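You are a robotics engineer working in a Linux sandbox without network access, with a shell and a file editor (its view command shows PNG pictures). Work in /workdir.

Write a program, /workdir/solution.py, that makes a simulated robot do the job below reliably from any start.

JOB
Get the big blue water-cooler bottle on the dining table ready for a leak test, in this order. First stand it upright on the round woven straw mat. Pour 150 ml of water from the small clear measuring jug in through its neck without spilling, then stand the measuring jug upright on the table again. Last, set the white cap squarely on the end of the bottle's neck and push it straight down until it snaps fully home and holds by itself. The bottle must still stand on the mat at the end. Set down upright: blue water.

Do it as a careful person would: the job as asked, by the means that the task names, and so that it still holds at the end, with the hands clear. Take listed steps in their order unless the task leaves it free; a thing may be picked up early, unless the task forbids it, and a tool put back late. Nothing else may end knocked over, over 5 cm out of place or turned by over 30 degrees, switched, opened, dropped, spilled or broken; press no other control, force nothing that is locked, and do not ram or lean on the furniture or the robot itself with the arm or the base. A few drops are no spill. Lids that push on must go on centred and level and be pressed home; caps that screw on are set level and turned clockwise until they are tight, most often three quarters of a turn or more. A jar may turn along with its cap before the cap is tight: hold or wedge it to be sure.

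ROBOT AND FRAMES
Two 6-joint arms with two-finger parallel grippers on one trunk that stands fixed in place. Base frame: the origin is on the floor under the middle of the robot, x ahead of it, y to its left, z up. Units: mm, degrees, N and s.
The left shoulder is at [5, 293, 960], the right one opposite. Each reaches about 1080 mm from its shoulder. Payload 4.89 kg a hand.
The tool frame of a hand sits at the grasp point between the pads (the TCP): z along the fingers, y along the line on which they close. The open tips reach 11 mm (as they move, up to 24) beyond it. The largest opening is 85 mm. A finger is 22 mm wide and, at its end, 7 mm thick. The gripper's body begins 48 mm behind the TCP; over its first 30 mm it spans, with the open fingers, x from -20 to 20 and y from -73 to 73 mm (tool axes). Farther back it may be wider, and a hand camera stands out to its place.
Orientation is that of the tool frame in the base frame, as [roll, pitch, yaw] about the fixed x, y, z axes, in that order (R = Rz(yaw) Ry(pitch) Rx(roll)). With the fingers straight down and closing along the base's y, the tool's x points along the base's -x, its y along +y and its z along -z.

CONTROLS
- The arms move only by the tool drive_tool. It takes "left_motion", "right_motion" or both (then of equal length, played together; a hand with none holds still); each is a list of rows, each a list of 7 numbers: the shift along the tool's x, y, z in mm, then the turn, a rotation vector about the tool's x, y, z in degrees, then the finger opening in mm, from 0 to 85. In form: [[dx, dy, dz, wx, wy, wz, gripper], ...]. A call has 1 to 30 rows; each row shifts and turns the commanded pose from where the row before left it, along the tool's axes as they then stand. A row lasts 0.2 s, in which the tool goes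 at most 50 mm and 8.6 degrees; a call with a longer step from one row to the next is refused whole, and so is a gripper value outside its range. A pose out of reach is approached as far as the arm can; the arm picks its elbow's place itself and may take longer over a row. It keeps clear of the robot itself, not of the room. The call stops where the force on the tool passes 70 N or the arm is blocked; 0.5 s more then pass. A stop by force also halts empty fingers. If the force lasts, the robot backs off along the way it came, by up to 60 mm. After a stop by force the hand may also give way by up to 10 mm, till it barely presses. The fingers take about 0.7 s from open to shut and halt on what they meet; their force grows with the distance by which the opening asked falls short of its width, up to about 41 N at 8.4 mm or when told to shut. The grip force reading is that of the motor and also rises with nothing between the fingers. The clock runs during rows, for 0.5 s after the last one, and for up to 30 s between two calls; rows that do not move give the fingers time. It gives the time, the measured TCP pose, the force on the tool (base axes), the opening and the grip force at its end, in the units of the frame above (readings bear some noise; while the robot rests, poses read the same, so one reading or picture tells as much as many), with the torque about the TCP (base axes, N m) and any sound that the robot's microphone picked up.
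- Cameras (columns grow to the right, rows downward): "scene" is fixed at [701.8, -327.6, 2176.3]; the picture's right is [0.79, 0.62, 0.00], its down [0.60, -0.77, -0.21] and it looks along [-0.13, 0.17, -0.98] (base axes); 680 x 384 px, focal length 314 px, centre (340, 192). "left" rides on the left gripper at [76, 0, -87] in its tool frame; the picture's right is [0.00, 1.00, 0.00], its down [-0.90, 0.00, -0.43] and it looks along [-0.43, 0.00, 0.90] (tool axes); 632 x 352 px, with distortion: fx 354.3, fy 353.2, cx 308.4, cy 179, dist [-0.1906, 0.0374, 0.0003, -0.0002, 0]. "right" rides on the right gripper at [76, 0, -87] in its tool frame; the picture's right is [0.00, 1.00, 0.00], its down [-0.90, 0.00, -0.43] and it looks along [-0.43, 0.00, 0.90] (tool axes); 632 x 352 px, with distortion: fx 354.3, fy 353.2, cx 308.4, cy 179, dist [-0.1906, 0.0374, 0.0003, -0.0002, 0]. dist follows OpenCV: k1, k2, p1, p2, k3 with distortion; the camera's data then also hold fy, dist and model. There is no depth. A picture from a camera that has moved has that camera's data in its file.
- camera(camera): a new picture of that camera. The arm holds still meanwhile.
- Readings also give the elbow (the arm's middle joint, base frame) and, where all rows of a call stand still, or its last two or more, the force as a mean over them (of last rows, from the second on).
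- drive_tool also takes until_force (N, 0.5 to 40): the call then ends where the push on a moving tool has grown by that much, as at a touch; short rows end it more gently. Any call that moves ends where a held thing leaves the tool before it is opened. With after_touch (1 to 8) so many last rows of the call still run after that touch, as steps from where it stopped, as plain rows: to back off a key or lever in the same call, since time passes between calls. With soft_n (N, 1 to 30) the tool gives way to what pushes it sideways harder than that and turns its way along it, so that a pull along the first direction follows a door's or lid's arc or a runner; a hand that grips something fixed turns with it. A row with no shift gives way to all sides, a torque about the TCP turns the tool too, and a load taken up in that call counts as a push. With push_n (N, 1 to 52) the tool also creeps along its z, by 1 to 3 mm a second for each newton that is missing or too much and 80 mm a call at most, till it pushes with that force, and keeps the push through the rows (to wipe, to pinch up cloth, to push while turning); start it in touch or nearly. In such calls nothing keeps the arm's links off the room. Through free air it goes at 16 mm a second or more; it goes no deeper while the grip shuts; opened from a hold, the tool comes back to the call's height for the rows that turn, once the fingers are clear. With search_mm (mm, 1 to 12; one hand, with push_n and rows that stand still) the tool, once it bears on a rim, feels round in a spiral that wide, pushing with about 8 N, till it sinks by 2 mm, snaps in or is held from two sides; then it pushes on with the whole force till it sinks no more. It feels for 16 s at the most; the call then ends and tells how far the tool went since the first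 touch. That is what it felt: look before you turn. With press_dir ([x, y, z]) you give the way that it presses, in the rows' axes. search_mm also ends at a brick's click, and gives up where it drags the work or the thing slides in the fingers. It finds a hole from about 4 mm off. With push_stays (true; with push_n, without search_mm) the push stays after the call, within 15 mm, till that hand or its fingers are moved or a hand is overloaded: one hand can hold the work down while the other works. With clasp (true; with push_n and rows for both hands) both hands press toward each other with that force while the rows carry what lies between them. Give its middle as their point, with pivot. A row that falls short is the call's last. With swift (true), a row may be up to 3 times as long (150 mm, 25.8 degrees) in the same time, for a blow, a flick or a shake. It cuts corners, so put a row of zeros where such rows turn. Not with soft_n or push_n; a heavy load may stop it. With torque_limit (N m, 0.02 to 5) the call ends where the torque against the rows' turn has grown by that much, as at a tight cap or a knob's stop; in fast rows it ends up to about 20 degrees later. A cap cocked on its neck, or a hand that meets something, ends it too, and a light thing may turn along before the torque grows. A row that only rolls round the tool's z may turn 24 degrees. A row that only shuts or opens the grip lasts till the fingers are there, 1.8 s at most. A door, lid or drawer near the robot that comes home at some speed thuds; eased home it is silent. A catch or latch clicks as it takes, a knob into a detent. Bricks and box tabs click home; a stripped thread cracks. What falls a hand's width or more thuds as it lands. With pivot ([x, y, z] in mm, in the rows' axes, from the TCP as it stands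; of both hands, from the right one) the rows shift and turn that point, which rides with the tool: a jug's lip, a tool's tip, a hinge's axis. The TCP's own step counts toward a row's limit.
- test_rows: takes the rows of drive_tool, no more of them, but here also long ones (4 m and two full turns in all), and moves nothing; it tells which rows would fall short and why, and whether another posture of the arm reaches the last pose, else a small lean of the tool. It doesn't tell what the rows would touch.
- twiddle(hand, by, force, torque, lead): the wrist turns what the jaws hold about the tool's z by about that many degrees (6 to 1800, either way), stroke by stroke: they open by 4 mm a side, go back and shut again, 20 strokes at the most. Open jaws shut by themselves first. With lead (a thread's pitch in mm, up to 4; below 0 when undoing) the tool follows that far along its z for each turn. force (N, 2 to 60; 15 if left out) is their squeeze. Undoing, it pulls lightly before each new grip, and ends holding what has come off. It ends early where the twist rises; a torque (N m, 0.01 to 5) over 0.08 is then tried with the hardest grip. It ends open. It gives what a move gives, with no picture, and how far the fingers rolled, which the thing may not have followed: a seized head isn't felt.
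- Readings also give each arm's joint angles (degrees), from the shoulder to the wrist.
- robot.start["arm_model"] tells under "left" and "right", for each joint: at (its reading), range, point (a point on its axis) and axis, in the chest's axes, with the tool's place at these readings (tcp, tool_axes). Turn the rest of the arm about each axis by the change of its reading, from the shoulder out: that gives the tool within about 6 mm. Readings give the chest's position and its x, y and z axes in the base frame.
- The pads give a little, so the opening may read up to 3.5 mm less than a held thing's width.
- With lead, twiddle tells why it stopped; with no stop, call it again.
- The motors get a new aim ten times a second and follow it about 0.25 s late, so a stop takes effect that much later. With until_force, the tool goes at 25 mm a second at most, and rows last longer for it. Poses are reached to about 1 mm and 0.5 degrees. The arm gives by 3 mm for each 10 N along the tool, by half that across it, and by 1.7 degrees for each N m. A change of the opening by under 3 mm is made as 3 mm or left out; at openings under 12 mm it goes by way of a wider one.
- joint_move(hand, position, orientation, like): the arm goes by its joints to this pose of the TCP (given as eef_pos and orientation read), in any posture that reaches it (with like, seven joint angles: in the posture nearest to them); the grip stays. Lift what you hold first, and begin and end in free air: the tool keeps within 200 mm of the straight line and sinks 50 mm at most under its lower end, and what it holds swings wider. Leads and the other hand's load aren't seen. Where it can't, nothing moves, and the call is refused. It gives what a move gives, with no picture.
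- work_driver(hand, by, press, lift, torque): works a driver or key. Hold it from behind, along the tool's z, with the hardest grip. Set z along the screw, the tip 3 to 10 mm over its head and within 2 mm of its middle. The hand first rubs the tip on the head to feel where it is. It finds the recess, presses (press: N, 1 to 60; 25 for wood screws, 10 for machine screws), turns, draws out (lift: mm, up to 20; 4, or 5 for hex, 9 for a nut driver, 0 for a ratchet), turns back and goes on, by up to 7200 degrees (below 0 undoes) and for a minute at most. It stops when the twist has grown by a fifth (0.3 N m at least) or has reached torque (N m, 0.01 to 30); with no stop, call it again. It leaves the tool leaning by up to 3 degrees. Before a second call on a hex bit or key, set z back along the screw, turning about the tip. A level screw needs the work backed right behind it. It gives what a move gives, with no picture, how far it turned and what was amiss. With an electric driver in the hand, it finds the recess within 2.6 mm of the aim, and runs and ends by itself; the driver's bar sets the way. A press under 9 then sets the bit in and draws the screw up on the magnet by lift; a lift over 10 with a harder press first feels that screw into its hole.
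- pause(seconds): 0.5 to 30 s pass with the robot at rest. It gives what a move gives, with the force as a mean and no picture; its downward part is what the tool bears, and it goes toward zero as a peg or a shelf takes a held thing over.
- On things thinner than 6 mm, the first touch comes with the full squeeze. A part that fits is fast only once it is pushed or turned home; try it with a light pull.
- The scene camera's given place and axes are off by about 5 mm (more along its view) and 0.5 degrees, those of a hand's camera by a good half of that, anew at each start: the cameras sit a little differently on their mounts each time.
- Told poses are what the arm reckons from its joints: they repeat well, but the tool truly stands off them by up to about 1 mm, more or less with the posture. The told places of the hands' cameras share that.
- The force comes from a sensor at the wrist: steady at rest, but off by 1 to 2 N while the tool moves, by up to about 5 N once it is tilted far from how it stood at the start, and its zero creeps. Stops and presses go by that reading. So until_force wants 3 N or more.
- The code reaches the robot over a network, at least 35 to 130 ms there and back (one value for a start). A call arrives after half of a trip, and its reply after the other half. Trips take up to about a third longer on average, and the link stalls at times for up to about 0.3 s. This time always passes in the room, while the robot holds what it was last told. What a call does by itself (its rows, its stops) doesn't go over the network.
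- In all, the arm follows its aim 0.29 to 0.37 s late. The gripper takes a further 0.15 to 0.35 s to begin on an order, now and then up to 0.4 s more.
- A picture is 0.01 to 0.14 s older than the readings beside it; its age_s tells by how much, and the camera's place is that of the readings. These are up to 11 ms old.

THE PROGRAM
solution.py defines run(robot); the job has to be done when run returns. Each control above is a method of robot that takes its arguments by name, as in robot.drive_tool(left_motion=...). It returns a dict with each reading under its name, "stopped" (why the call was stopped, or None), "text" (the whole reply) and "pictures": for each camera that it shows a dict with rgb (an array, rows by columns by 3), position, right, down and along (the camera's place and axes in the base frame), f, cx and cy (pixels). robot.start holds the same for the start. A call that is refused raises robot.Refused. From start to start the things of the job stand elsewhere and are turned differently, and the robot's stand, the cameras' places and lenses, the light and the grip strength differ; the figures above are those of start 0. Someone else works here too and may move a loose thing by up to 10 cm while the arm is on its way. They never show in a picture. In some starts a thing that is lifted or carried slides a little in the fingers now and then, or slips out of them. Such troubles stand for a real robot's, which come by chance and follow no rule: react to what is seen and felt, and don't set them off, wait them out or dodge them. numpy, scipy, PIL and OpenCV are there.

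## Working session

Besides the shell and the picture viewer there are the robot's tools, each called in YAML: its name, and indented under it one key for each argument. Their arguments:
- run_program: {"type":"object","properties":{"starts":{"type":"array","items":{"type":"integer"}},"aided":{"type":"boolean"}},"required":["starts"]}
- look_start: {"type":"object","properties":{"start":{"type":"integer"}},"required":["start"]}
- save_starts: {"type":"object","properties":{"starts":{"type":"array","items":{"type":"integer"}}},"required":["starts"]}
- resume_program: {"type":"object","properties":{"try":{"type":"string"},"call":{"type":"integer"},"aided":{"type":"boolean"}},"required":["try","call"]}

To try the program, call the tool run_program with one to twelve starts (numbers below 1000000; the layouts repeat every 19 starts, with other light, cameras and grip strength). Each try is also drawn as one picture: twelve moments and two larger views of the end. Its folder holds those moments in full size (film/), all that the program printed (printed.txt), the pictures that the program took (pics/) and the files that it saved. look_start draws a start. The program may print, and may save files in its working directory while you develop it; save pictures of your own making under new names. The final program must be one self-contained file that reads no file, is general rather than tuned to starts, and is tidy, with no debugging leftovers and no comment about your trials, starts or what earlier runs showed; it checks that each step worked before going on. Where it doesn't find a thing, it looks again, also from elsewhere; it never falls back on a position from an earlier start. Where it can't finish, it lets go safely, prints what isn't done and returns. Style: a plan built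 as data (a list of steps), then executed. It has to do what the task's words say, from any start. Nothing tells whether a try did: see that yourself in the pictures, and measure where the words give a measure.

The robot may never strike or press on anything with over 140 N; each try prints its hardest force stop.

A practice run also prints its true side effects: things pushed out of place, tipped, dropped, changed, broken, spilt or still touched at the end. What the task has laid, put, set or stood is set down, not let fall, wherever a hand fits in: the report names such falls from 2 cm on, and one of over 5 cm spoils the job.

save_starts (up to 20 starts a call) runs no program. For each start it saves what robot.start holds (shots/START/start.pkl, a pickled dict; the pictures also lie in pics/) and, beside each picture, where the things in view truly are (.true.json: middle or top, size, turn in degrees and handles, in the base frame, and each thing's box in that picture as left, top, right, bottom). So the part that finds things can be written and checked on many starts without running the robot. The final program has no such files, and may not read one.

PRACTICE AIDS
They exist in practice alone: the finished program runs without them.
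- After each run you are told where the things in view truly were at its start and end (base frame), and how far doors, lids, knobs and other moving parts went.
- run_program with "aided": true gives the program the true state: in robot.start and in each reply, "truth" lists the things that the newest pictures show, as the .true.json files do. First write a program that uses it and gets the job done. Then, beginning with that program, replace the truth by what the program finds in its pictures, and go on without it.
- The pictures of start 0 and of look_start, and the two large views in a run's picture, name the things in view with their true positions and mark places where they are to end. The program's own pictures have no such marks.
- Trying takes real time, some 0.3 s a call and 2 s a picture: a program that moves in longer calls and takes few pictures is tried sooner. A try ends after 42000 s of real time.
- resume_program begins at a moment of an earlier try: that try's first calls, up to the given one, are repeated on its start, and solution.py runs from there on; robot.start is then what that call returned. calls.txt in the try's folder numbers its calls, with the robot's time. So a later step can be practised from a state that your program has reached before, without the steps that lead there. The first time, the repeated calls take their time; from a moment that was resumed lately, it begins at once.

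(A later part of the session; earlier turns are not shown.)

View /tmp/m.png

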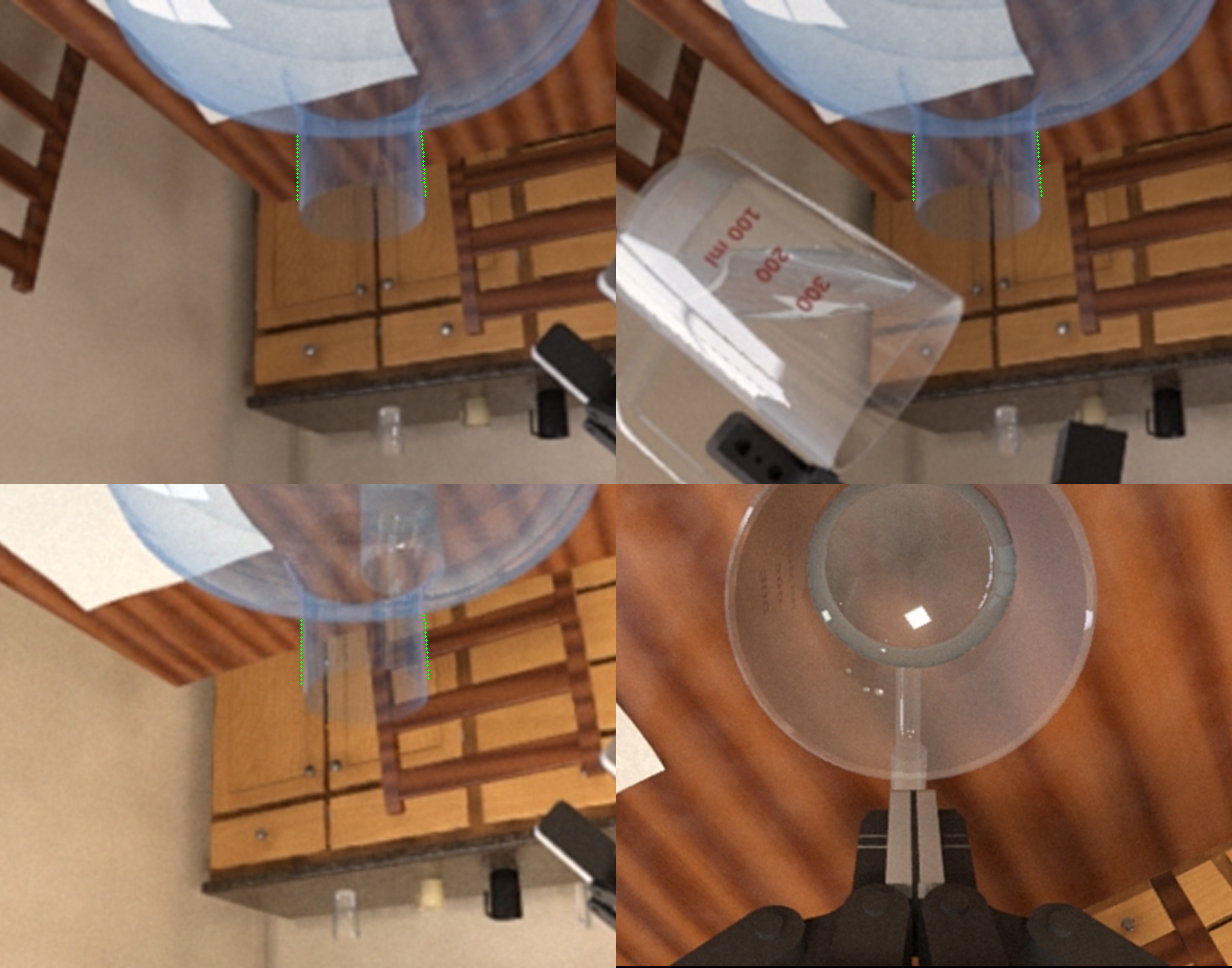

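```bash
cd /workdir; ls -la . dev runs; cat dev/build.sh; wc -l dev/p*.py
```

```text
.:
total 84
drwxr-xr-x  7 agent agent  4096 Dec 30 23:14 .
drwxr-xr-x 22 root  root   4096 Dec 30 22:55 ..
drwxr-xr-x  2 agent agent  4096 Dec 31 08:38 dev
drwxr-xr-x  2 agent agent  4096 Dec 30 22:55 pics
drwxr-xr-x 24 agent agent  4096 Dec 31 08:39 runs
drwxr-xr-x 21 agent agent  4096 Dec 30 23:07 shots
-rw-r--r--  1 agent agent 56859 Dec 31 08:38 solution.py
drwxr-xr-x  3 agent agent  4096 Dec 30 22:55 start0

dev:
total 140
drwxr-xr-x 2 agent agent  4096 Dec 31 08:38 .
drwxr-xr-x 7 agent agent  4096 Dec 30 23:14 ..
-rw-r--r-- 1 agent agent  2851 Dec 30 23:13 base.py
-rwxr-xr-x 1 agent agent   125 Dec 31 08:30 build.sh
-rw-r--r-- 1 agent agent  1261 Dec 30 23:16 cam.py
-rw-r--r-- 1 agent agent  1623 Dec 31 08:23 dv.py
-rw-r--r-- 1 agent agent  1525 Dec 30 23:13 e1.py
-rw-r--r-- 1 agent agent  3975 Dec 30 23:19 e2.py
-rw-r--r-- 1 agent agent  1303 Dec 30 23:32 e3.py
-rw-r--r-- 1 agent agent  2063 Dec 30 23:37 e4.py
-rw-r--r-- 1 agent agent  1261 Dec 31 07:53 e5.py
-rw-r--r-- 1 agent agent  1314 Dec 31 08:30 e6.py
-rw-r--r-- 1 agent agent   369 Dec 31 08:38 e7.py
-rw-r--r-- 1 agent agent  1435 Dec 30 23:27 ecommon.py
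-rw-r--r-- 1 agent agent  3914 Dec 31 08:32 fake.py
-rw-r--r-- 1 agent agent  4116 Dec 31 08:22 layouts.pkl
-rw-r--r-- 1 agent agent   325 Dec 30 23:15 mont.py
-rw-r--r-- 1 agent agent   658 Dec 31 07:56 mpk.py
-rw-r--r-- 1 agent agent  5990 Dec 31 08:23 p1_geom.py
-rw-r--r-- 1 agent agent 11946 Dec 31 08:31 p2_motion.py
-rw-r--r-- 1 agent agent  7976 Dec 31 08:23 p3_vision.py
-rw-r--r-- 1 agent agent  6442 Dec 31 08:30 p4_find.py
-rw-r--r-- 1 agent agent 21559 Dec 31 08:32 p5_job.py
-rw-r--r-- 1 agent agent  2577 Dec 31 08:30 tail.py

runs:
total 96
drwxr-xr-x 24 agent agent 4096 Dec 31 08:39 .
drwxr-xr-x  7 agent agent 4096 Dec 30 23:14 ..
drwxr-xr-x  4 agent agent 4096 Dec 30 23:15 002_start0
drwxr-xr-x  4 agent agent 4096 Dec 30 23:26 003_start0
drwxr-xr-x  4 agent agent 4096 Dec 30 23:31 004_start0
drwxr-xr-x  4 agent agent 4096 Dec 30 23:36 005_start12
drwxr-xr-x  4 agent agent 4096 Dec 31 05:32 006_start0
drwxr-xr-x  4 agent agent 4096 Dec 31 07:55 007_start1
drwxr-xr-x  4 agent agent 4096 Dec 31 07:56 007_start10
drwxr-xr-x  4 agent agent 4096 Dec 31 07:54 007_start13
drwxr-xr-x  4 agent agent 4096 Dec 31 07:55 007_start16
drwxr-xr-x  4 agent agent 4096 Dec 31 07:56 007_start18
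drwxr-xr-x  4 agent agent 4096 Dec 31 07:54 007_start2
drwxr-xr-x  4 agent agent 4096 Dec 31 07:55 007_start3
drwxr-xr-x  4 agent agent 4096 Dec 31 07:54 007_start4
drwxr-xr-x  4 agent agent 4096 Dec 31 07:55 007_start5
drwxr-xr-x  4 agent agent 4096 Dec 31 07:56 007_start6
drwxr-xr-x  4 agent agent 4096 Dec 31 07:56 007_start7
drwxr-xr-x  4 agent agent 4096 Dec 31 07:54 007_start8
drwxr-xr-x  4 agent agent 4096 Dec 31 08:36 008_start0
drwxr-xr-x  4 agent agent 4096 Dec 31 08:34 008_start18
drwxr-xr-x  4 agent agent 4096 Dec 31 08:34 008_start3
drwxr-xr-x  4 agent agent 4096 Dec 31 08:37 008_start6
drwxr-xr-x  4 agent agent 4096 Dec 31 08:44 009_start0
#!/bin/bash
cd /workdir/dev; cat p1_geom.py p2_motion.py p3_vision.py p4_find.py p5_job.py ${1:+tail.py $1} > ../solution.py
  157 dev/p1_geom.py
  258 dev/p2_motion.py
  157 dev/p3_vision.py
  132 dev/p4_find.py
  494 dev/p5_job.py
 1198 total
```

```bash
cd /workdir; cat dev/p1_geom.py dev/p2_motion.py
```

```text
import itertools
import math

import cv2
import numpy as np
from scipy import ndimage, optimize
from scipy.spatial.transform import Rotation

UP = np.array([0.0, 0.0, 1.0])
HANDS = ("left", "right")

# What is asked, and the sizes of the things (mm).
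POUR_ML = 150.0
TABLE = 755.0
TABLE_MIDDLE, TABLE_REACH = (780.0, 80.0), (400.0, 680.0)
MAT_RADIUS, MAT_HEIGHT = 140.0, 4.0
BOTTLE_RADIUS, BOTTLE_HEIGHT, NECK_RADIUS = 135.0, 478.0, 27.5
BOTTLE_PROFILE = [(129, 0), (133, 20), (133, 316), (131, 333), (127, 349), (119, 363), (106, 375), (89, 380)]
JUG_RADIUS, JUG_HEIGHT, JUG_FLOOR, RIM_RADIUS, WATER_RADIUS = 43.0, 125.0, 3.0, 44.7, 40.8
BAR_RADIUS, BAR_HEIGHT = 5.3, 109.0
CAP_RADIUS, CAP_HEIGHT = 31.0, 32.0


# ---------------------------------------------------------------- geometry

def unit(v):
    v = np.asarray(v, float)
    return v / np.linalg.norm(v, axis=-1, keepdims=True)


def heading(deg):
    a = np.radians(deg)
    return np.stack([np.cos(a), np.sin(a), np.zeros_like(a)], -1)


def bearing(v):
    return math.degrees(math.atan2(v[1], v[0]))


def wrap(deg):
    return (deg + 180.0) % 360.0 - 180.0


def at(xy, z):
    return np.array([xy[0], xy[1], z], float)


def gap(a, b):
    """Horizontal distance between two points."""
    return math.hypot(a[0] - b[0], a[1] - b[1])


def turn(axis, deg):
    return Rotation.from_rotvec(unit(axis) * math.radians(deg)).as_matrix()


def pose(p, R=np.eye(3)):
    T = np.eye(4)
    T[:3, :3], T[:3, 3] = R, p
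    return T


def moved(T, shift):
    return pose(T[:3, 3] + shift, T[:3, :3])


def apply(T, points):
    return np.asarray(points, float) @ T[:3, :3].T + T[:3, 3]


def aim(yaw, down, flip=False):
    """Tool axes: fingers toward a heading, dipped, closing level; camera on top unless flipped."""
    h, d = heading(yaw), math.radians(down)
    z = h * math.cos(d) - UP * math.sin(d)
    x = (h * math.sin(d) + UP * math.cos(d)) * (-1 if flip else 1)
    return np.column_stack([x, np.cross(z, x), z])


def between(A, B, n=12):
    """Poses on the straight way from A to B, both included."""
    w = Rotation.from_matrix(A[:3, :3].T @ B[:3, :3]).as_rotvec()
    s = np.linspace(0, 1, n + 1)[:, None]
    T = np.tile(np.eye(4), (n + 1, 1, 1))
    T[:, :3, :3] = A[:3, :3] @ Rotation.from_rotvec(s * w).as_matrix()
    T[:, :3, 3] = A[:3, 3] + s * (B[:3, 3] - A[:3, 3])
    return T


# ---------------------------------------------------------------- kinematics

CAMERA_AT = np.array([76.0, 0.0, -87.0])
CAMERA_DIP = 25.5


class Kinematics:
    """Closed-form model of one arm (elbow up, wrist not flipped), on arrays of poses."""

    def __init__(self, start, hand):
        model = start["arm_model"][hand]
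        point, axis = np.array(model["point"]), np.array(model["axis"])
        self.mirror = np.array([1.0, -1.0 if hand == "left" else 1.0, 1.0])
        self.base = point[0] + start["chest position"]
        self.upper = np.linalg.norm(np.cross(point[3] - point[1], axis[1]))
        self.fore = np.linalg.norm(np.cross(point[4] - point[3], axis[1]))
        self.side = abs((point[5] - point[0]) @ axis[1])
        self.wrist = abs((point[6] - point[5]) @ axis[5])
        self.hand = abs((np.array(model["tcp"]) - point[5]) @ axis[6])
        self.range = np.delete(np.array(model["range"]), 2, 0)

    def joints(self, T):
        """Joint angles for tool poses; NaN where they are out of reach."""
        T = np.asarray(T).reshape(-1, 4, 4)
        x, z = T[:, :3, 0] * self.mirror, T[:, :3, 2] * self.mirror
        w = (T[:, :3, 3] - self.base) * self.mirror - self.hand * z
        with np.errstate(invalid="ignore"):
            q1 = np.arctan2(w[:, 1], w[:, 0]) - np.arcsin(self.side / np.hypot(w[:, 0], w[:, 1]))
            u, n = heading(np.degrees(q1)), heading(np.degrees(q1) + 90)
            a = unit(np.cross(z, n))
            c = w - self.wrist * a
            r, h = (c * u).sum(1), c[:, 2]
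            q3 = np.arccos((r * r + h * h - self.upper ** 2 - self.fore ** 2) / (2 * self.upper * self.fore))
            q2 = np.arctan2(r, h) - np.arctan2(self.fore * np.sin(q3), self.upper + self.fore * np.cos(q3))
            q4 = q2 + q3 - np.arctan2(-a[:, 2], (a * u).sum(1))
            q5 = np.arccos((z * n).sum(1))
            q6 = np.arctan2(-(np.cross(z, a) * x).sum(1), -(a * x).sum(1))
        q = np.degrees(np.stack([q1, q2, q3, q4, q5, q6], 1))
        middle = self.range[3].mean()
        q[:, 3] = middle + wrap(q[:, 3] - middle)
        return q

    def forward(self, q):
        """Tool poses for joint angles, and the corner points of the links."""
        q = np.asarray(q, float).reshape(-1, 6)
        u, n = heading(q[:, 0]), heading(q[:, 0] + 90)
        _, q2, q3, q4, q5, q6 = np.radians(q).T[:, :, None]
        phi = q2 + q3 - q4
        elbow = self.upper * (np.sin(q2) * u + np.cos(q2) * UP)
        wrist = elbow + self.fore * (np.sin(q2 + q3) * u + np.cos(q2 + q3) * UP)
        a = np.cos(phi) * u - np.sin(phi) * UP
        z = np.cos(q5) * n - np.sin(q5) * (np.sin(phi) * u + np.cos(phi) * UP)
        x = -np.cos(q6) * a - np.sin(q6) * np.cross(z, a)
        w = wrist + self.side * n + self.wrist * a
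        corners = np.stack([self.side * n, elbow + self.side * n, elbow, wrist, wrist + self.side * n, w], 1)
        x, z = x * self.mirror, z * self.mirror
        T = np.tile(np.eye(4), (len(q), 1, 1))
        T[:, :3, :3] = np.stack([x, np.cross(z, x), z], 2)
        T[:, :3, 3] = w * self.mirror + self.base + self.hand * z
        return T, corners * self.mirror + self.base

    def ease(self, q):
        """Degrees by which a joint path keeps off its limits, a stretched elbow and a straight wrist."""
        if np.isnan(q).any() or (len(q) > 1 and np.abs(np.diff(q, axis=0)).max() > 60):
            return -1.0
        room = np.minimum(q - self.range[:, 0], self.range[:, 1] - q)
        room[:, 2] = np.minimum(room[:, 2], q[:, 2] - 12)
        room[:, 4] = np.minimum(room[:, 4] - 5, q[:, 4] - 12)
        return room.min()


# ---------------------------------------------------------------- arms

class Trouble(Exception):
    """A step went wrong; another attempt, from the step `back_to` if one is named, may put it right."""

    def __init__(self, what, back_to=None):
        super().__init__(what)
        self.back_to = back_to


# Balls that wrap the hand: x, y, z in the tool frame, and radius.
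HAND_BALLS = np.array([[0, 0, -75, 36], [0, 0, -110, 42], [0, 0, -150, 45], [0, 0, -195, 50],
                       [76, 0, -100, 28], [45, 0, -105, 28]], float)
LINK_RADII = (62, 60, 48, 50, 50)
NO_LOAD = np.zeros((0, 4))
# Changes of the six joints that leave the tool's slope as it is.
SWERVES = np.array([[1, 0, 0, 0, 0, 0], [0, 1, 0, 1, 0, 0], [0, 0, 1, 1, 0, 0], [0, 0, 0, 0, 0, 0.3]])
# Balls that wrap a carried thing (x, y, z from its foot, and radius), and its width between the fingers.
LOADS = {"jug": np.array([[0, 0, 45, 45], [0, 0, 20, 52], [0, 0, 100, 52], [-70, 0, 45, 20]], float),
         "cap": np.array([[x, y, 16, 18] for x in (-14, 14) for y in (-14, 14)], float),
         "bottle": NO_LOAD}
GRIP_WIDTHS = {"jug": 2 * BAR_RADIUS, "cap": 2 * CAP_RADIUS - 1.5, "bottle": 2 * NECK_RADIUS}


def finger_balls(opening):
    half = opening / 2
    one = [[0, half + 2, 4, 9], [0, half + 4, -14, 12], [0, half + 10, -36, 16], [0, half + 12, -62, 20]]
    return np.array(one + [[x, -y, z, r] for x, y, z, r in one], float)


def room_around(points, radii, posts, floor=TABLE):
    """Least distance from balls to the table and to upright posts (xy, radius, top)."""
    room = points[..., 2] - floor - radii
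    for xy, radius, top in posts:
        side = np.hypot(points[..., 0] - xy[0], points[..., 1] - xy[1]) - radius
        over = points[..., 2] - top
        away = np.where((side > 0) & (over > 0), np.hypot(side, over), np.maximum(side, over))
        room = np.minimum(room, away - radii)
    return room.min()


class Arm:
    """One arm: its readings, its clearance from the room and its moves."""

    def __init__(self, cell, hand):
        self.cell, self.hand = cell, hand
        self.kin = Kinematics(cell.robot.start, hand)
        self.opening = 85.0
        self.mount = np.zeros(6)
        self.holds, self.grip, self.load = None, None, NO_LOAD

    def read(self, name):
        return np.array(self.cell.state[f"{self.hand}_{name}"], float)

    @property
    def tool(self):
        return pose(self.read("eef_pos"), Rotation.from_euler("xyz", self.read("orientation"), degrees=True).as_matrix())

    @property
    def joints(self):
        q = self.kin.joints(self.tool)
        return np.delete(self.read("joint angles"), 2)[None] if np.isnan(q).any() else q

    @property
    def other(self):
        return next(arm for arm in self.cell.arms if arm is not self)

    def balls(self, q, opening=None, load=None):
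        """Centres and radii of balls that wrap the arm, the hand and what it holds."""
        T, corners = self.kin.forward(q)
        centres, radii = [], []
        for i, radius in enumerate(LINK_RADII):
            s = np.linspace(0, 1, 9 if i in (0, 2) else 3)[None, :, None]
            centres.append(corners[:, i, None] * (1 - s) + corners[:, i + 1, None] * s)
            radii += [radius] * s.size
        local = np.vstack([HAND_BALLS, finger_balls(self.opening if opening is None else opening),
                           self.load if load is None else load])
        centres.append(np.einsum("nij,kj->nki", T[:, :3, :3], local[:, :3]) + T[:, None, :3, 3])
        return np.concatenate(centres, 1), np.concatenate([radii, local[:, 3]])

    def room(self, q, posts, opening=None, load=None, alone=False, floor=TABLE):
        """Least clearance along a joint path from the table, the posts and the other arm."""
        centres, radii = self.balls(q, opening, load)
        room = room_around(centres, radii, posts, floor)
        if not alone:
            theirs, their_radii = self.other.balls(self.other.joints)
            apart = np.linalg.norm(centres[:, :, None] - theirs[0], axis=-1) - radii[:, None] - their_radii
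            room = min(room, apart.min() - 15)
        return room

    def rate(self, poses, posts, enough=30.0, **how):
        """How comfortably the tool passes these poses: below zero it cannot, one is all one needs."""
        q = self.kin.joints(poses)
        ease = self.kin.ease(q)
        if ease <= 0:
            return -1.0
        return min(math.sqrt(ease / 30.0), self.room(q, posts, **how) / enough, 1.0)

    def drive(self, rows, **options):
        rows = [[float(v) for v in row] for row in rows]
        return self.cell.note(self.cell.robot.drive_tool(**{f"{self.hand}_motion": rows}, **options))

    def rows_through(self, poses):
        rows, A = [], self.tool
        for B in poses:
            step = np.linalg.inv(A) @ B
            rows.append([*step[:3, 3], *Rotation.from_matrix(step[:3, :3]).as_rotvec(degrees=True), self.opening])
            A = B
        return rows

    def follow(self, path, speed=220.0, spin=38.0):
        """Lead the tool along a path of poses, starting and ending gently (mm/s, degrees/s)."""
        path = np.concatenate([self.tool[None], np.asarray(path).reshape(-1, 4, 4)])
        turns = Rotation.from_matrix(path[:, :3, :3])
        steps = (turns[:-1].inv() * turns[1:]).as_rotvec()
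        time = np.maximum(np.linalg.norm(np.diff(path[:, :3, 3], axis=0), axis=1) / speed,
                          np.degrees(np.linalg.norm(steps, axis=1)) / spin)
        time = np.concatenate([[0], np.cumsum(time + 1e-6)])
        calls = math.ceil(time[-1] / 4.6)
        share = time[-1] / calls
        pace = np.ones(math.ceil(share / 0.2) + 5)
        for i, slow in enumerate((0.15, 0.5, 0.85)):
            pace[i] = pace[-1 - i] = slow
        for call in range(calls):
            ticks = share * (call + np.cumsum(pace) / pace.sum())
            k = np.clip(np.searchsorted(time, ticks) - 1, 0, len(steps) - 1)
            s = ((ticks - time[k]) / (time[k + 1] - time[k]))[:, None]
            poses = np.tile(np.eye(4), (len(k), 1, 1))
            poses[:, :3, :3] = (turns[k] * Rotation.from_rotvec(steps[k] * s)).as_matrix()
            poses[:, :3, 3] = path[k, :3, 3] * (1 - s) + path[k + 1, :3, 3] * s
            stopped = self.drive(self.rows_through(poses))["stopped"]
            if stopped:
                raise Trouble(f"the {self.hand} arm was stopped: {stopped}")
            if np.linalg.norm(self.tool[:3, 3] - poses[-1, :3, 3]) > 12:
                raise Trouble(f"the {self.hand} arm fell short of its way")

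    def line(self, goal, speed=150.0, spin=30.0):
        self.follow(goal, speed, spin)

    def shift(self, by, speed=150.0):
        self.follow(moved(self.tool, by), speed)

    def route(self, goal, posts):
        """A clear joint path to a pose: straight if possible, else over one or two postures in between."""
        start, end = self.joints[0], self.kin.joints(goal)[0]
        if np.isnan(end).any():
            return None
        need = min(35.0, self.room(start, posts) - 3, self.room(end, posts) - 3)
        chance = np.random.default_rng(0)
        detours = [[]]
        for spread in (8, 16, 30):
            for shares in ([0.5], [0.1], [0.9], [0.15, 0.85]):
                detours += [[start + (end - start) * s + chance.normal(0, spread, 4) @ SWERVES for s in shares]
                            for _ in range(25)]
        ways = sorted((np.array([start, *via, end]) for via in detours),
                      key=lambda way: np.linalg.norm(np.diff(way, axis=0), axis=1).sum())
        ease = min(5.0, self.kin.ease(start[None]) - 1, self.kin.ease(end[None]) - 1)
        for way in ways:
            q = np.concatenate([np.linspace(a, b, 2 + int(np.abs(b - a)[:5].max() / 3 + abs(b - a)[5] / 10))
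                                for a, b in zip(way, way[1:])])
            if self.kin.ease(q) >= ease and self.room(q, posts, alone=True) >= need and self.room(q, posts) >= need:
                return q
        return None

    def travel(self, goal, posts, speed=230.0, spin=40.0):
        q = self.route(goal, posts)
        if q is None:
            raise Trouble(f"no clear way for the {self.hand} arm")
        path = self.kin.forward(q)[0]
        if self.holds == "jug":
            lean = np.cross(path[:, :3, :3] @ self.grip[:3, 2], UP)
            path[:, :3, :3] = Rotation.from_rotvec(lean).as_matrix() @ path[:, :3, :3]
        self.follow(path, speed, spin)

    def park(self, posts):
        self.travel(self.kin.forward([-25, -5, 65, 70, 90, 60])[0][0], posts)

    def jaws(self, opening):
        self.opening = float(opening)
        self.drive([[0, 0, 0, 0, 0, 0, opening]])
        return float(self.read("width"))

    def feel_along(self, path, force=9.0):
        """Lead the tool slowly along a path of poses; it is trouble if it meets anything."""
        poses = [self.tool]
        for goal in path:
            poses += list(between(poses[-1], goal, 1 + int(np.linalg.norm((goal - poses[-1])[:3, 3]) / 12))[1:])
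        if self.drive(self.rows_through(poses[1:]), until_force=force)["stopped"]:
            self.line(poses[0], 60)
            raise Trouble(f"the {self.hand} hand met something on its way")

    def lift_force(self):
        return self.read("ft_force")[2]

    def touch_down(self, reach, force=4.0, step=2.0):
        """Lower the tool until it meets something; tell whether it did."""
        count = min(30, math.ceil(reach / step))
        down = self.tool[:3, :3].T @ -UP * reach / count
        return bool(self.drive([[*down, 0, 0, 0, self.opening]] * count, until_force=force)["stopped"])

    def grasp(self, name, grip):
        """Shut the fingers on a thing whose foot has the pose `grip` in the tool frame."""
        before = self.opening
        self.holds, self.grip = name, grip
        self.load = np.column_stack([apply(grip, LOADS[name][:, :3]), LOADS[name][:, 3]])
        self.jaws(0)
        if not self.holding():
            self.release(before)
            raise Trouble(f"the fingers missed the {name}")

    def holding(self):
        return self.holds is not None and abs(self.read("width") - GRIP_WIDTHS[self.holds]) < 5

    def release(self, opening):
        self.holds, self.grip, self.load = None, None, NO_LOAD
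        self.jaws(opening)

    def set_down(self, height):
        """Lower the held thing until a top at about this height bears it."""
        def over():
            return (self.tool @ self.grip)[2, 3] - height

        if over() > 25:
            self.shift(-UP * (over() - 18), 140)
        hanging = self.lift_force()
        for _ in range(5):
            self.touch_down(over() + 6, 5.0)
            if self.lift_force() - hanging > 2.5 or over() < -2:
                return

    def view(self):
        data = self.cell.robot.camera(camera=self.hand)["pictures"][self.hand]
        return Picture(data, self.mount, float(self.read("width")))

    def best(self, choices, posts, **how):
        """The easiest of several paths (arrays of poses), each given with a penalty; None if none is clear."""
        here = self.joints[0]

        def merit(choice):
            path, penalty = choice
            rate = self.rate(path, posts, **how)
            return rate - penalty - np.abs(self.kin.joints(path[0]) - here).max() / 900 if rate > 0.35 else -np.inf

        merits = [merit(choice) for choice in choices]
        return choices[int(np.argmax(merits))][0] if max(merits) > -np.inf else None


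def viewpoint(target, yaw, down, distance, flip=False):
    """Tool pose whose camera looks at a point from this heading, dip and distance."""
    R = aim(yaw, down + (CAMERA_DIP if flip else -CAMERA_DIP), flip)
    return pose(np.asarray(target) - aim(yaw, down)[:, 2] * distance - R @ CAMERA_AT, R)


def backed(tool, distance):
    """A tool pose drawn back along its fingers."""
    return moved(tool, -tool[:3, 2] * distance)
```

```bash
cd /workdir; cat dev/p3_vision.py dev/p4_find.py
```

```text
# ---------------------------------------------------------------- pictures

TINTS = {
    "blue": lambda r, g, b: np.log((b + 12) / (r + 12)),
    "straw": lambda r, g, b: (np.minimum(r, g) - b) / 100,
    "pale": lambda r, g, b: b / 100,
    "teal": lambda r, g, b: np.log((g + 12) / (r + 12)) * 2,
    "red": lambda r, g, b: np.log((r + 12) / (g + 12)) - np.log((g + 12) / (b + 12)),
}


class Picture:
    """A picture with its camera's geometry; `opening` tells where a hand camera's fingers hide the view."""

    def __init__(self, data, mount=np.zeros(6), opening=None):
        self.rgb = np.asarray(data["rgb"], np.float32)
        u, _, v = np.linalg.svd([data["right"], data["down"], data["along"]])
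        self.told = np.array(data["position"], float), u @ v
        self.focal = np.array([data["f"], data.get("fy", data["f"])], float)
        self.middle = np.array([data["cx"], data["cy"]], float)
        self.dist = np.array(data.get("dist", np.zeros(5)), float)
        self.opening = opening
        self.remount(mount)

    def remount(self, mount):
        """Correct the told camera pose by a shift and a turn along its own axes."""
        eye, axes = self.told
        self.eye = eye + mount[:3] @ axes
        self.axes = Rotation.from_rotvec(mount[3:], degrees=True).as_matrix() @ axes

    def project(self, points):
        """Pixels of points, and whether the picture can show them."""
        q = (points - self.eye) @ self.axes.T
        depth = np.maximum(q[..., 2], 1.0)
        x, y = q[..., 0] / depth, q[..., 1] / depth
        k1, k2, p1, p2, k3 = self.dist
        r = x * x + y * y
        bulge = 1 + r * (k1 + r * (k2 + r * k3))
        uv = np.stack([x * bulge + 2 * p1 * x * y + p2 * (r + 2 * x * x),
                       y * bulge + 2 * p2 * x * y + p1 * (r + 2 * y * y)], -1) * self.focal + self.middle
        shown = (r < 2.5) & (uv > 3).all(-1) & (uv < np.array(self.rgb.shape[1::-1]) - 4).all(-1)
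        if self.opening is not None:
            shown &= (y < 0.08) | (np.abs(x) < self.opening / 270 - 0.03) | (depth < 95)
        return uv, shown

    def layers(self, tint, blur):
        """The picture as one tint, or with no tint as its three colours."""
        colours = np.moveaxis(self.rgb, 2, 0)
        return [cv2.GaussianBlur(layer, (0, 0), blur) for layer in ([TINTS[tint](*colours)] if tint else colours)]

    def trace(self, outline):
        """Pixels of an outline, their outward normals and whether they are shown."""
        uv, shown = self.project(outline)
        along, out = uv[..., 1, :] - uv[..., 0, :], uv[..., 2, :] - uv[..., 0, :]
        normal = unit(along[..., ::-1] * [1, -1] + 1e-9)
        return uv[..., 0, :], normal * np.sign((normal * out).sum(-1, keepdims=True)), shown[..., 0]


def sample(layer, uv):
    return ndimage.map_coordinates(layer, [uv[..., 1], uv[..., 0]], order=1, mode="nearest")


def outline_of(points, along, outward):
    """An outline: each point with a step along it and a step out of the thing."""
    return np.stack(np.broadcast_arrays(points, points + along, points + outward), -2)


def ring(centre, radius, count=72):
    """Outline of a level circle."""
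    out = heading(np.arange(count) * 360 / count)
    return outline_of(np.asarray(centre)[..., None, :] + out * np.asarray(radius)[..., None], np.cross(UP, out), out)


def contour(foot, profile, eye, count=72):
    """Outline of an upright round body with a (radius, height) profile, as seen from above it."""
    out = heading(np.arange(count) * 360 / count)
    radius, height = np.asarray(profile, float).T
    foot = np.asarray(foot)[..., None, :]
    toward = ((eye - foot) * out).sum(-1, keepdims=True)
    k = np.argmax((radius - toward) / np.maximum(eye[2] - foot[..., 2:] - height, 1), -1)
    return outline_of(foot + out * radius[k, None] + UP * height[k, None], np.cross(UP, out), out)


def flanks(foot, radius, heights, eye):
    """Outline of an upright tube as seen from its side."""
    foot = np.asarray(foot)[..., None, :]
    toward = (eye - foot) * [1, 1, 0]
    near = radius / np.linalg.norm(toward, axis=-1, keepdims=True)
    sides = np.repeat([[-1.0], [1.0]], len(heights), 0)
    out = unit(toward) * near + sides * np.cross(UP, unit(toward)) * np.sqrt(1 - np.minimum(near, 0.99) ** 2)
    return outline_of(foot + out * radius + UP * np.tile(heights, 2)[:, None], UP, out)


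def support(picture, outlines, tint, enough, width=2.0):
    """For each outline, from -1 to 1: how much of it has more of a tint just inside than just outside."""
    layer, = picture.layers(tint, width * 0.6)
    uv, normal, shown = picture.trace(outlines)
    step = sample(layer, uv - normal * width) - sample(layer, uv + normal * width)
    return (np.clip(step / enough, -1, 1) * shown).sum(-1) / np.maximum(shown.sum(-1), shown.shape[-1] * 0.45)


def alignment(picture, outlines, blur=1.0):
    """For each outline, from -1 to 1: how much of it runs along an edge of any colour."""
    slopes = np.array([np.gradient(layer) for layer in picture.layers(None, 0.9)])
    down, right = slopes[:, 0], slopes[:, 1]
    cos, sin, power = (cv2.GaussianBlur(layer.sum(0), (0, 0), blur)
                       for layer in (right ** 2 - down ** 2, 2 * right * down, right ** 2 + down ** 2))
    power += 3 * np.median(power)
    uv, normal, shown = picture.trace(outlines)
    nx, ny = normal[..., 0], normal[..., 1]
    along = sample(cos / power, uv) * (nx * nx - ny * ny) + sample(sin / power, uv) * 2 * nx * ny
    return (along * shown).sum(-1) / np.maximum(shown.sum(-1), shown.shape[-1] * 0.45)


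def edges(picture, outline, layers, reach):
    """Where a tint falls (or the colour changes) most steeply across an outline: pixels, normals and weights."""
    uv, normal, shown = picture.trace(outline)
    offsets = np.arange(-reach - 1, reach + 1.1, 0.25)
    across = np.array([sample(layer, uv[:, None] + normal[:, None] * offsets[:, None]) for layer in layers])
    fall = across[..., :-8] - across[..., 8:]
    fall = fall[0] if len(layers) == 1 else np.linalg.norm(fall, axis=0)
    offsets = offsets[4:-4]
    best = np.argmax(fall * (1 - 0.3 * (offsets / reach) ** 2), 1)
    steep = fall[np.arange(len(fall)), best]
    weight = np.maximum(fall - 0.6 * steep[:, None], 0) * (np.abs(offsets - offsets[best, None]) <= 1.5) + 1e-12
    steep = np.maximum(steep, 0) * shown * (np.abs(offsets[best]) < reach)
    trust = np.sqrt(np.minimum(steep / (np.percentile(steep, 70) + 1e-9), 1))
    return uv + normal * (weight @ offsets / weight.sum(1))[:, None], normal, trust


def fit(views, guess, spread, reaches=(5, 3, 2), blur=0.9):
    """Fit parameters to edges. A view is (picture, tint, function from parameters to an outline).

    Returns the parameters and the share of the shown outline that lies on an edge.
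    """
    guess = params = np.array(guess, float)
    tinted = [picture.layers(tint, blur) for picture, tint, _ in views]
    for reach in reaches:
        found = [edges(picture, shape(params), layers, reach) for (picture, _, shape), layers in zip(views, tinted)]
        uv, normal, weight = map(np.concatenate, zip(*found))

        def misses(p):
            model = np.concatenate([picture.project(shape(p)[:, 0])[0] for picture, _, shape in views])
            return ((model - uv) * normal).sum(1)

        params = optimize.least_squares(lambda p: np.append(misses(p) * weight, (p - guess) / spread), params,
                                        loss="cauchy", f_scale=max(0.5, reach / 4), xtol=1e-6).x
    shown = sum(picture.trace(shape(params))[2].sum() for picture, _, shape in views)
    return params, ((np.abs(misses(params)) < 1.0) & (weight > 0.4)).sum() / max(shown, 0.3 * len(uv))


def spots(centre, reach, step, height):
    """A level grid of places."""
    x, y = np.meshgrid(*[np.arange(c - r, c + r + 1, step) for c, r in zip(centre, np.broadcast_to(reach, 2))])
    return np.stack([x.ravel(), y.ravel(), np.full(x.size, height)], 1)


# ---------------------------------------------------------------- finding the things

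def jug_contour(foot, eye, count):
    return contour(foot, [(JUG_RADIUS - 3, 0), (RIM_RADIUS, JUG_HEIGHT)], eye, count)


# For each thing: its outline from (foot, eye, number of points), its tint, a clear step of that tint,
# and the least score that counts as seen.
LOOKS = {
    "bottle": (lambda foot, eye, count: contour(foot, BOTTLE_PROFILE, eye, count), "blue", 0.25, 0.55),
    "mat": (lambda foot, eye, count: ring(foot + UP * MAT_HEIGHT, MAT_RADIUS, count), "straw", 0.2, 0.35),
    "cap": (lambda foot, eye, count: ring(foot + UP * CAP_HEIGHT, CAP_RADIUS, count), "pale", 0.8, 0.7),
    "jug": (jug_contour, "blue", 0.3, 0.45),
}


def find(picture, name, near, reach, floor=TABLE, avoid=()):
    """The foot of a thing that stands within reach of a place, or None."""
    shape, tint, enough, least = LOOKS[name]
    step = 2 * math.sqrt(np.prod(np.broadcast_to(reach, 2)) / 10000)
    places = spots(near, reach, step, floor)
    for xy, radius in avoid:
        places = places[np.linalg.norm(places[:, :2] - xy[:2], axis=1) > radius]
    scale = picture.focal[0] / np.linalg.norm(picture.eye - shape(at(near, floor), picture.eye, 8)[:, 0], axis=1).min()
    width = max(2.0, 0.7 * step * scale)
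    outlines = shape(places, picture.eye, 32)
    score = (support(picture, outlines, tint, enough, width) + alignment(picture, outlines, width * 0.6)) / 2
    if score.max() < least:
        return None
    xy, share = fit([(picture, None if name == "mat" else tint, lambda p: shape(at(p, floor), picture.eye, 96))],
                    places[score.argmax(), :2], 30, (width + 2, 3, 2))
    return at(xy, floor) if share > 0.4 else None


def find_water(picture, near, reach):
    """The middle of the water's surface in the standing jug, or None."""
    step = max(1.5, reach / 40)
    places = np.concatenate([spots(near, reach, step, TABLE + level) for level in (25, 40, 55, 70, 85)])
    score = support(picture, ring(places, WATER_RADIUS, 24), "teal", 0.25, 4.0)
    if score.max() < 0.5:
        return None
    middle, share = fit([(picture, "teal", lambda p: ring(p, WATER_RADIUS, 120))], places[score.argmax()], 30, (8, 4, 2))
    return middle if share > 0.75 else None


def handle_outline(foot, yaws):
    """Both sides of the handle's upper and lower bar."""
    out = heading(np.asarray(yaws, float))[..., None, :]
    side = np.cross(UP, out) * np.repeat([[-1.0], [1.0]], 16, 0)
    radii = np.tile(np.r_[np.linspace(49, 78, 11), np.linspace(50, 72, 5)], 2)[:, None]
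    heights = np.tile([BAR_HEIGHT] * 11 + [30.0] * 5, 2)[:, None]
    return outline_of(foot + out * radii + side * BAR_RADIUS + UP * heights, out, side)


def find_handle(picture, foot):
    """The heading of the jug's handle, or None."""
    yaws = np.arange(0, 360, 0.5)
    score = alignment(picture, handle_outline(foot, yaws), 1.2)
    yaw = yaws[score.argmax()]
    rival = score[np.abs(wrap(yaws - yaw)) > 14].max()
    return yaw if score.max() > max(0.2, 1.4 * rival) else None


def neck_outline(foot, eye):
    """The neck's two sides and the shoulder behind it, as seen from near its height."""
    heights = np.linspace(BOTTLE_HEIGHT - 38, BOTTLE_HEIGHT - 6, 16)
    return flanks(foot, NECK_RADIUS, heights, eye)


def find_neck(pictures, near, reach=14.0):
    """The foot of the bottle whose neck these near-level pictures show, or None."""
    places = spots(near, reach, 1.0, near[2])
    score = np.mean([support(p, neck_outline(places, p.eye), "blue", 0.25) for p in pictures], 0)
    best = np.argmax(score - np.linalg.norm(places - near, axis=1) / (20 * reach))
    xy, share = fit([(p, "blue", lambda xy, p=p: neck_outline(at(xy, near[2]), p.eye)) for p in pictures],
                    places[best, :2], 3.0, (3, 2))
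    return at(xy, near[2]) if score[best] > 0.6 and share > 0.6 else None


def true_mount(pictures, caps):
    """The camera's offset on its mount that makes its views of the cap agree, and what misfit is left."""
    rims = []
    for picture, cap in zip(pictures, caps):
        top, _ = fit([(picture, "pale", lambda p: ring(p, CAP_RADIUS, 96))], cap + UP * CAP_HEIGHT, 20)
        rims.append(ring(top, CAP_RADIUS, 24)[:, 0] - picture.eye)
    seen = [rim @ picture.axes.T for rim, picture in zip(rims, pictures)]

    def misses(p):
        result = [p[:3] / 12, p[3:6] / 1.2, [(p[8] - CAP_RADIUS) / 0.6]]
        for picture, rays in zip(pictures, seen):
            picture.remount(p[:6])
            rays = rays @ picture.axes
            rim = picture.eye + rays * (TABLE + CAP_HEIGHT - picture.eye[2]) / rays[:, 2:]
            result.append(np.linalg.norm(rim[:, :2] - p[6:8], axis=1) - p[8])
        return np.concatenate(result)

    result = optimize.least_squares(misses, [0, 0, 0, 0, 0, 0, *caps[-1][:2], CAP_RADIUS])
    return result.x, np.abs(result.fun[7:]).max()


def find_slip(picture, tool, grip, outline, reach):
    """The grip after a held thing has slid and swung between the fingers, or None if it is not seen.

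    `outline` is given in the thing's own frame, `reach` as the most that it may have slid and swung.
    """
    local = apply(grip, outline)

    def posed(slips):
        slips = np.asarray(slips, float)
        swing = Rotation.from_rotvec(slips.reshape(-1, 3)[:, 2:] * [0, 1, 0], degrees=True).as_matrix()
        shift = slips.reshape(-1, 3)[:, [0, 0, 1]] * [1, 0, 1]
        points = np.einsum("sij,nkj->snki", swing, local) + shift[:, None, None]
        return apply(tool, points).reshape(*slips.shape[:-1], *local.shape)

    slips = np.array(list(itertools.product(*[np.linspace(-r, r, 19) for r in reach])))
    score = alignment(picture, posed(slips), 2.0)
    best = np.argmax(score - 0.03 * np.linalg.norm(slips / reach, axis=1))
    slip, share = fit([(picture, None, posed)], slips[best], 5.0, (4, 3, 2))
    if score[best] < 0.25 or share < 0.45:
        return None
    return pose([slip[0], 0, slip[1]], turn([0, 1, 0], slip[2])) @ grip


def bare_wood(picture, places, radius):
    """Which of these places have nothing but bare table top around them."""
    red, green, blue = picture.layers(None, 1.0)
    wood = np.float32(red > 1.33 * green) * (red > 1.5 * blue)
    around = ring(places, np.array([0.5, 1.0])[:, None, None] * radius, 16)[..., 0, :]
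    uv, shown = picture.project(around)
    return (sample(wood, uv) * shown).mean((0, 2)) > 0.97
```

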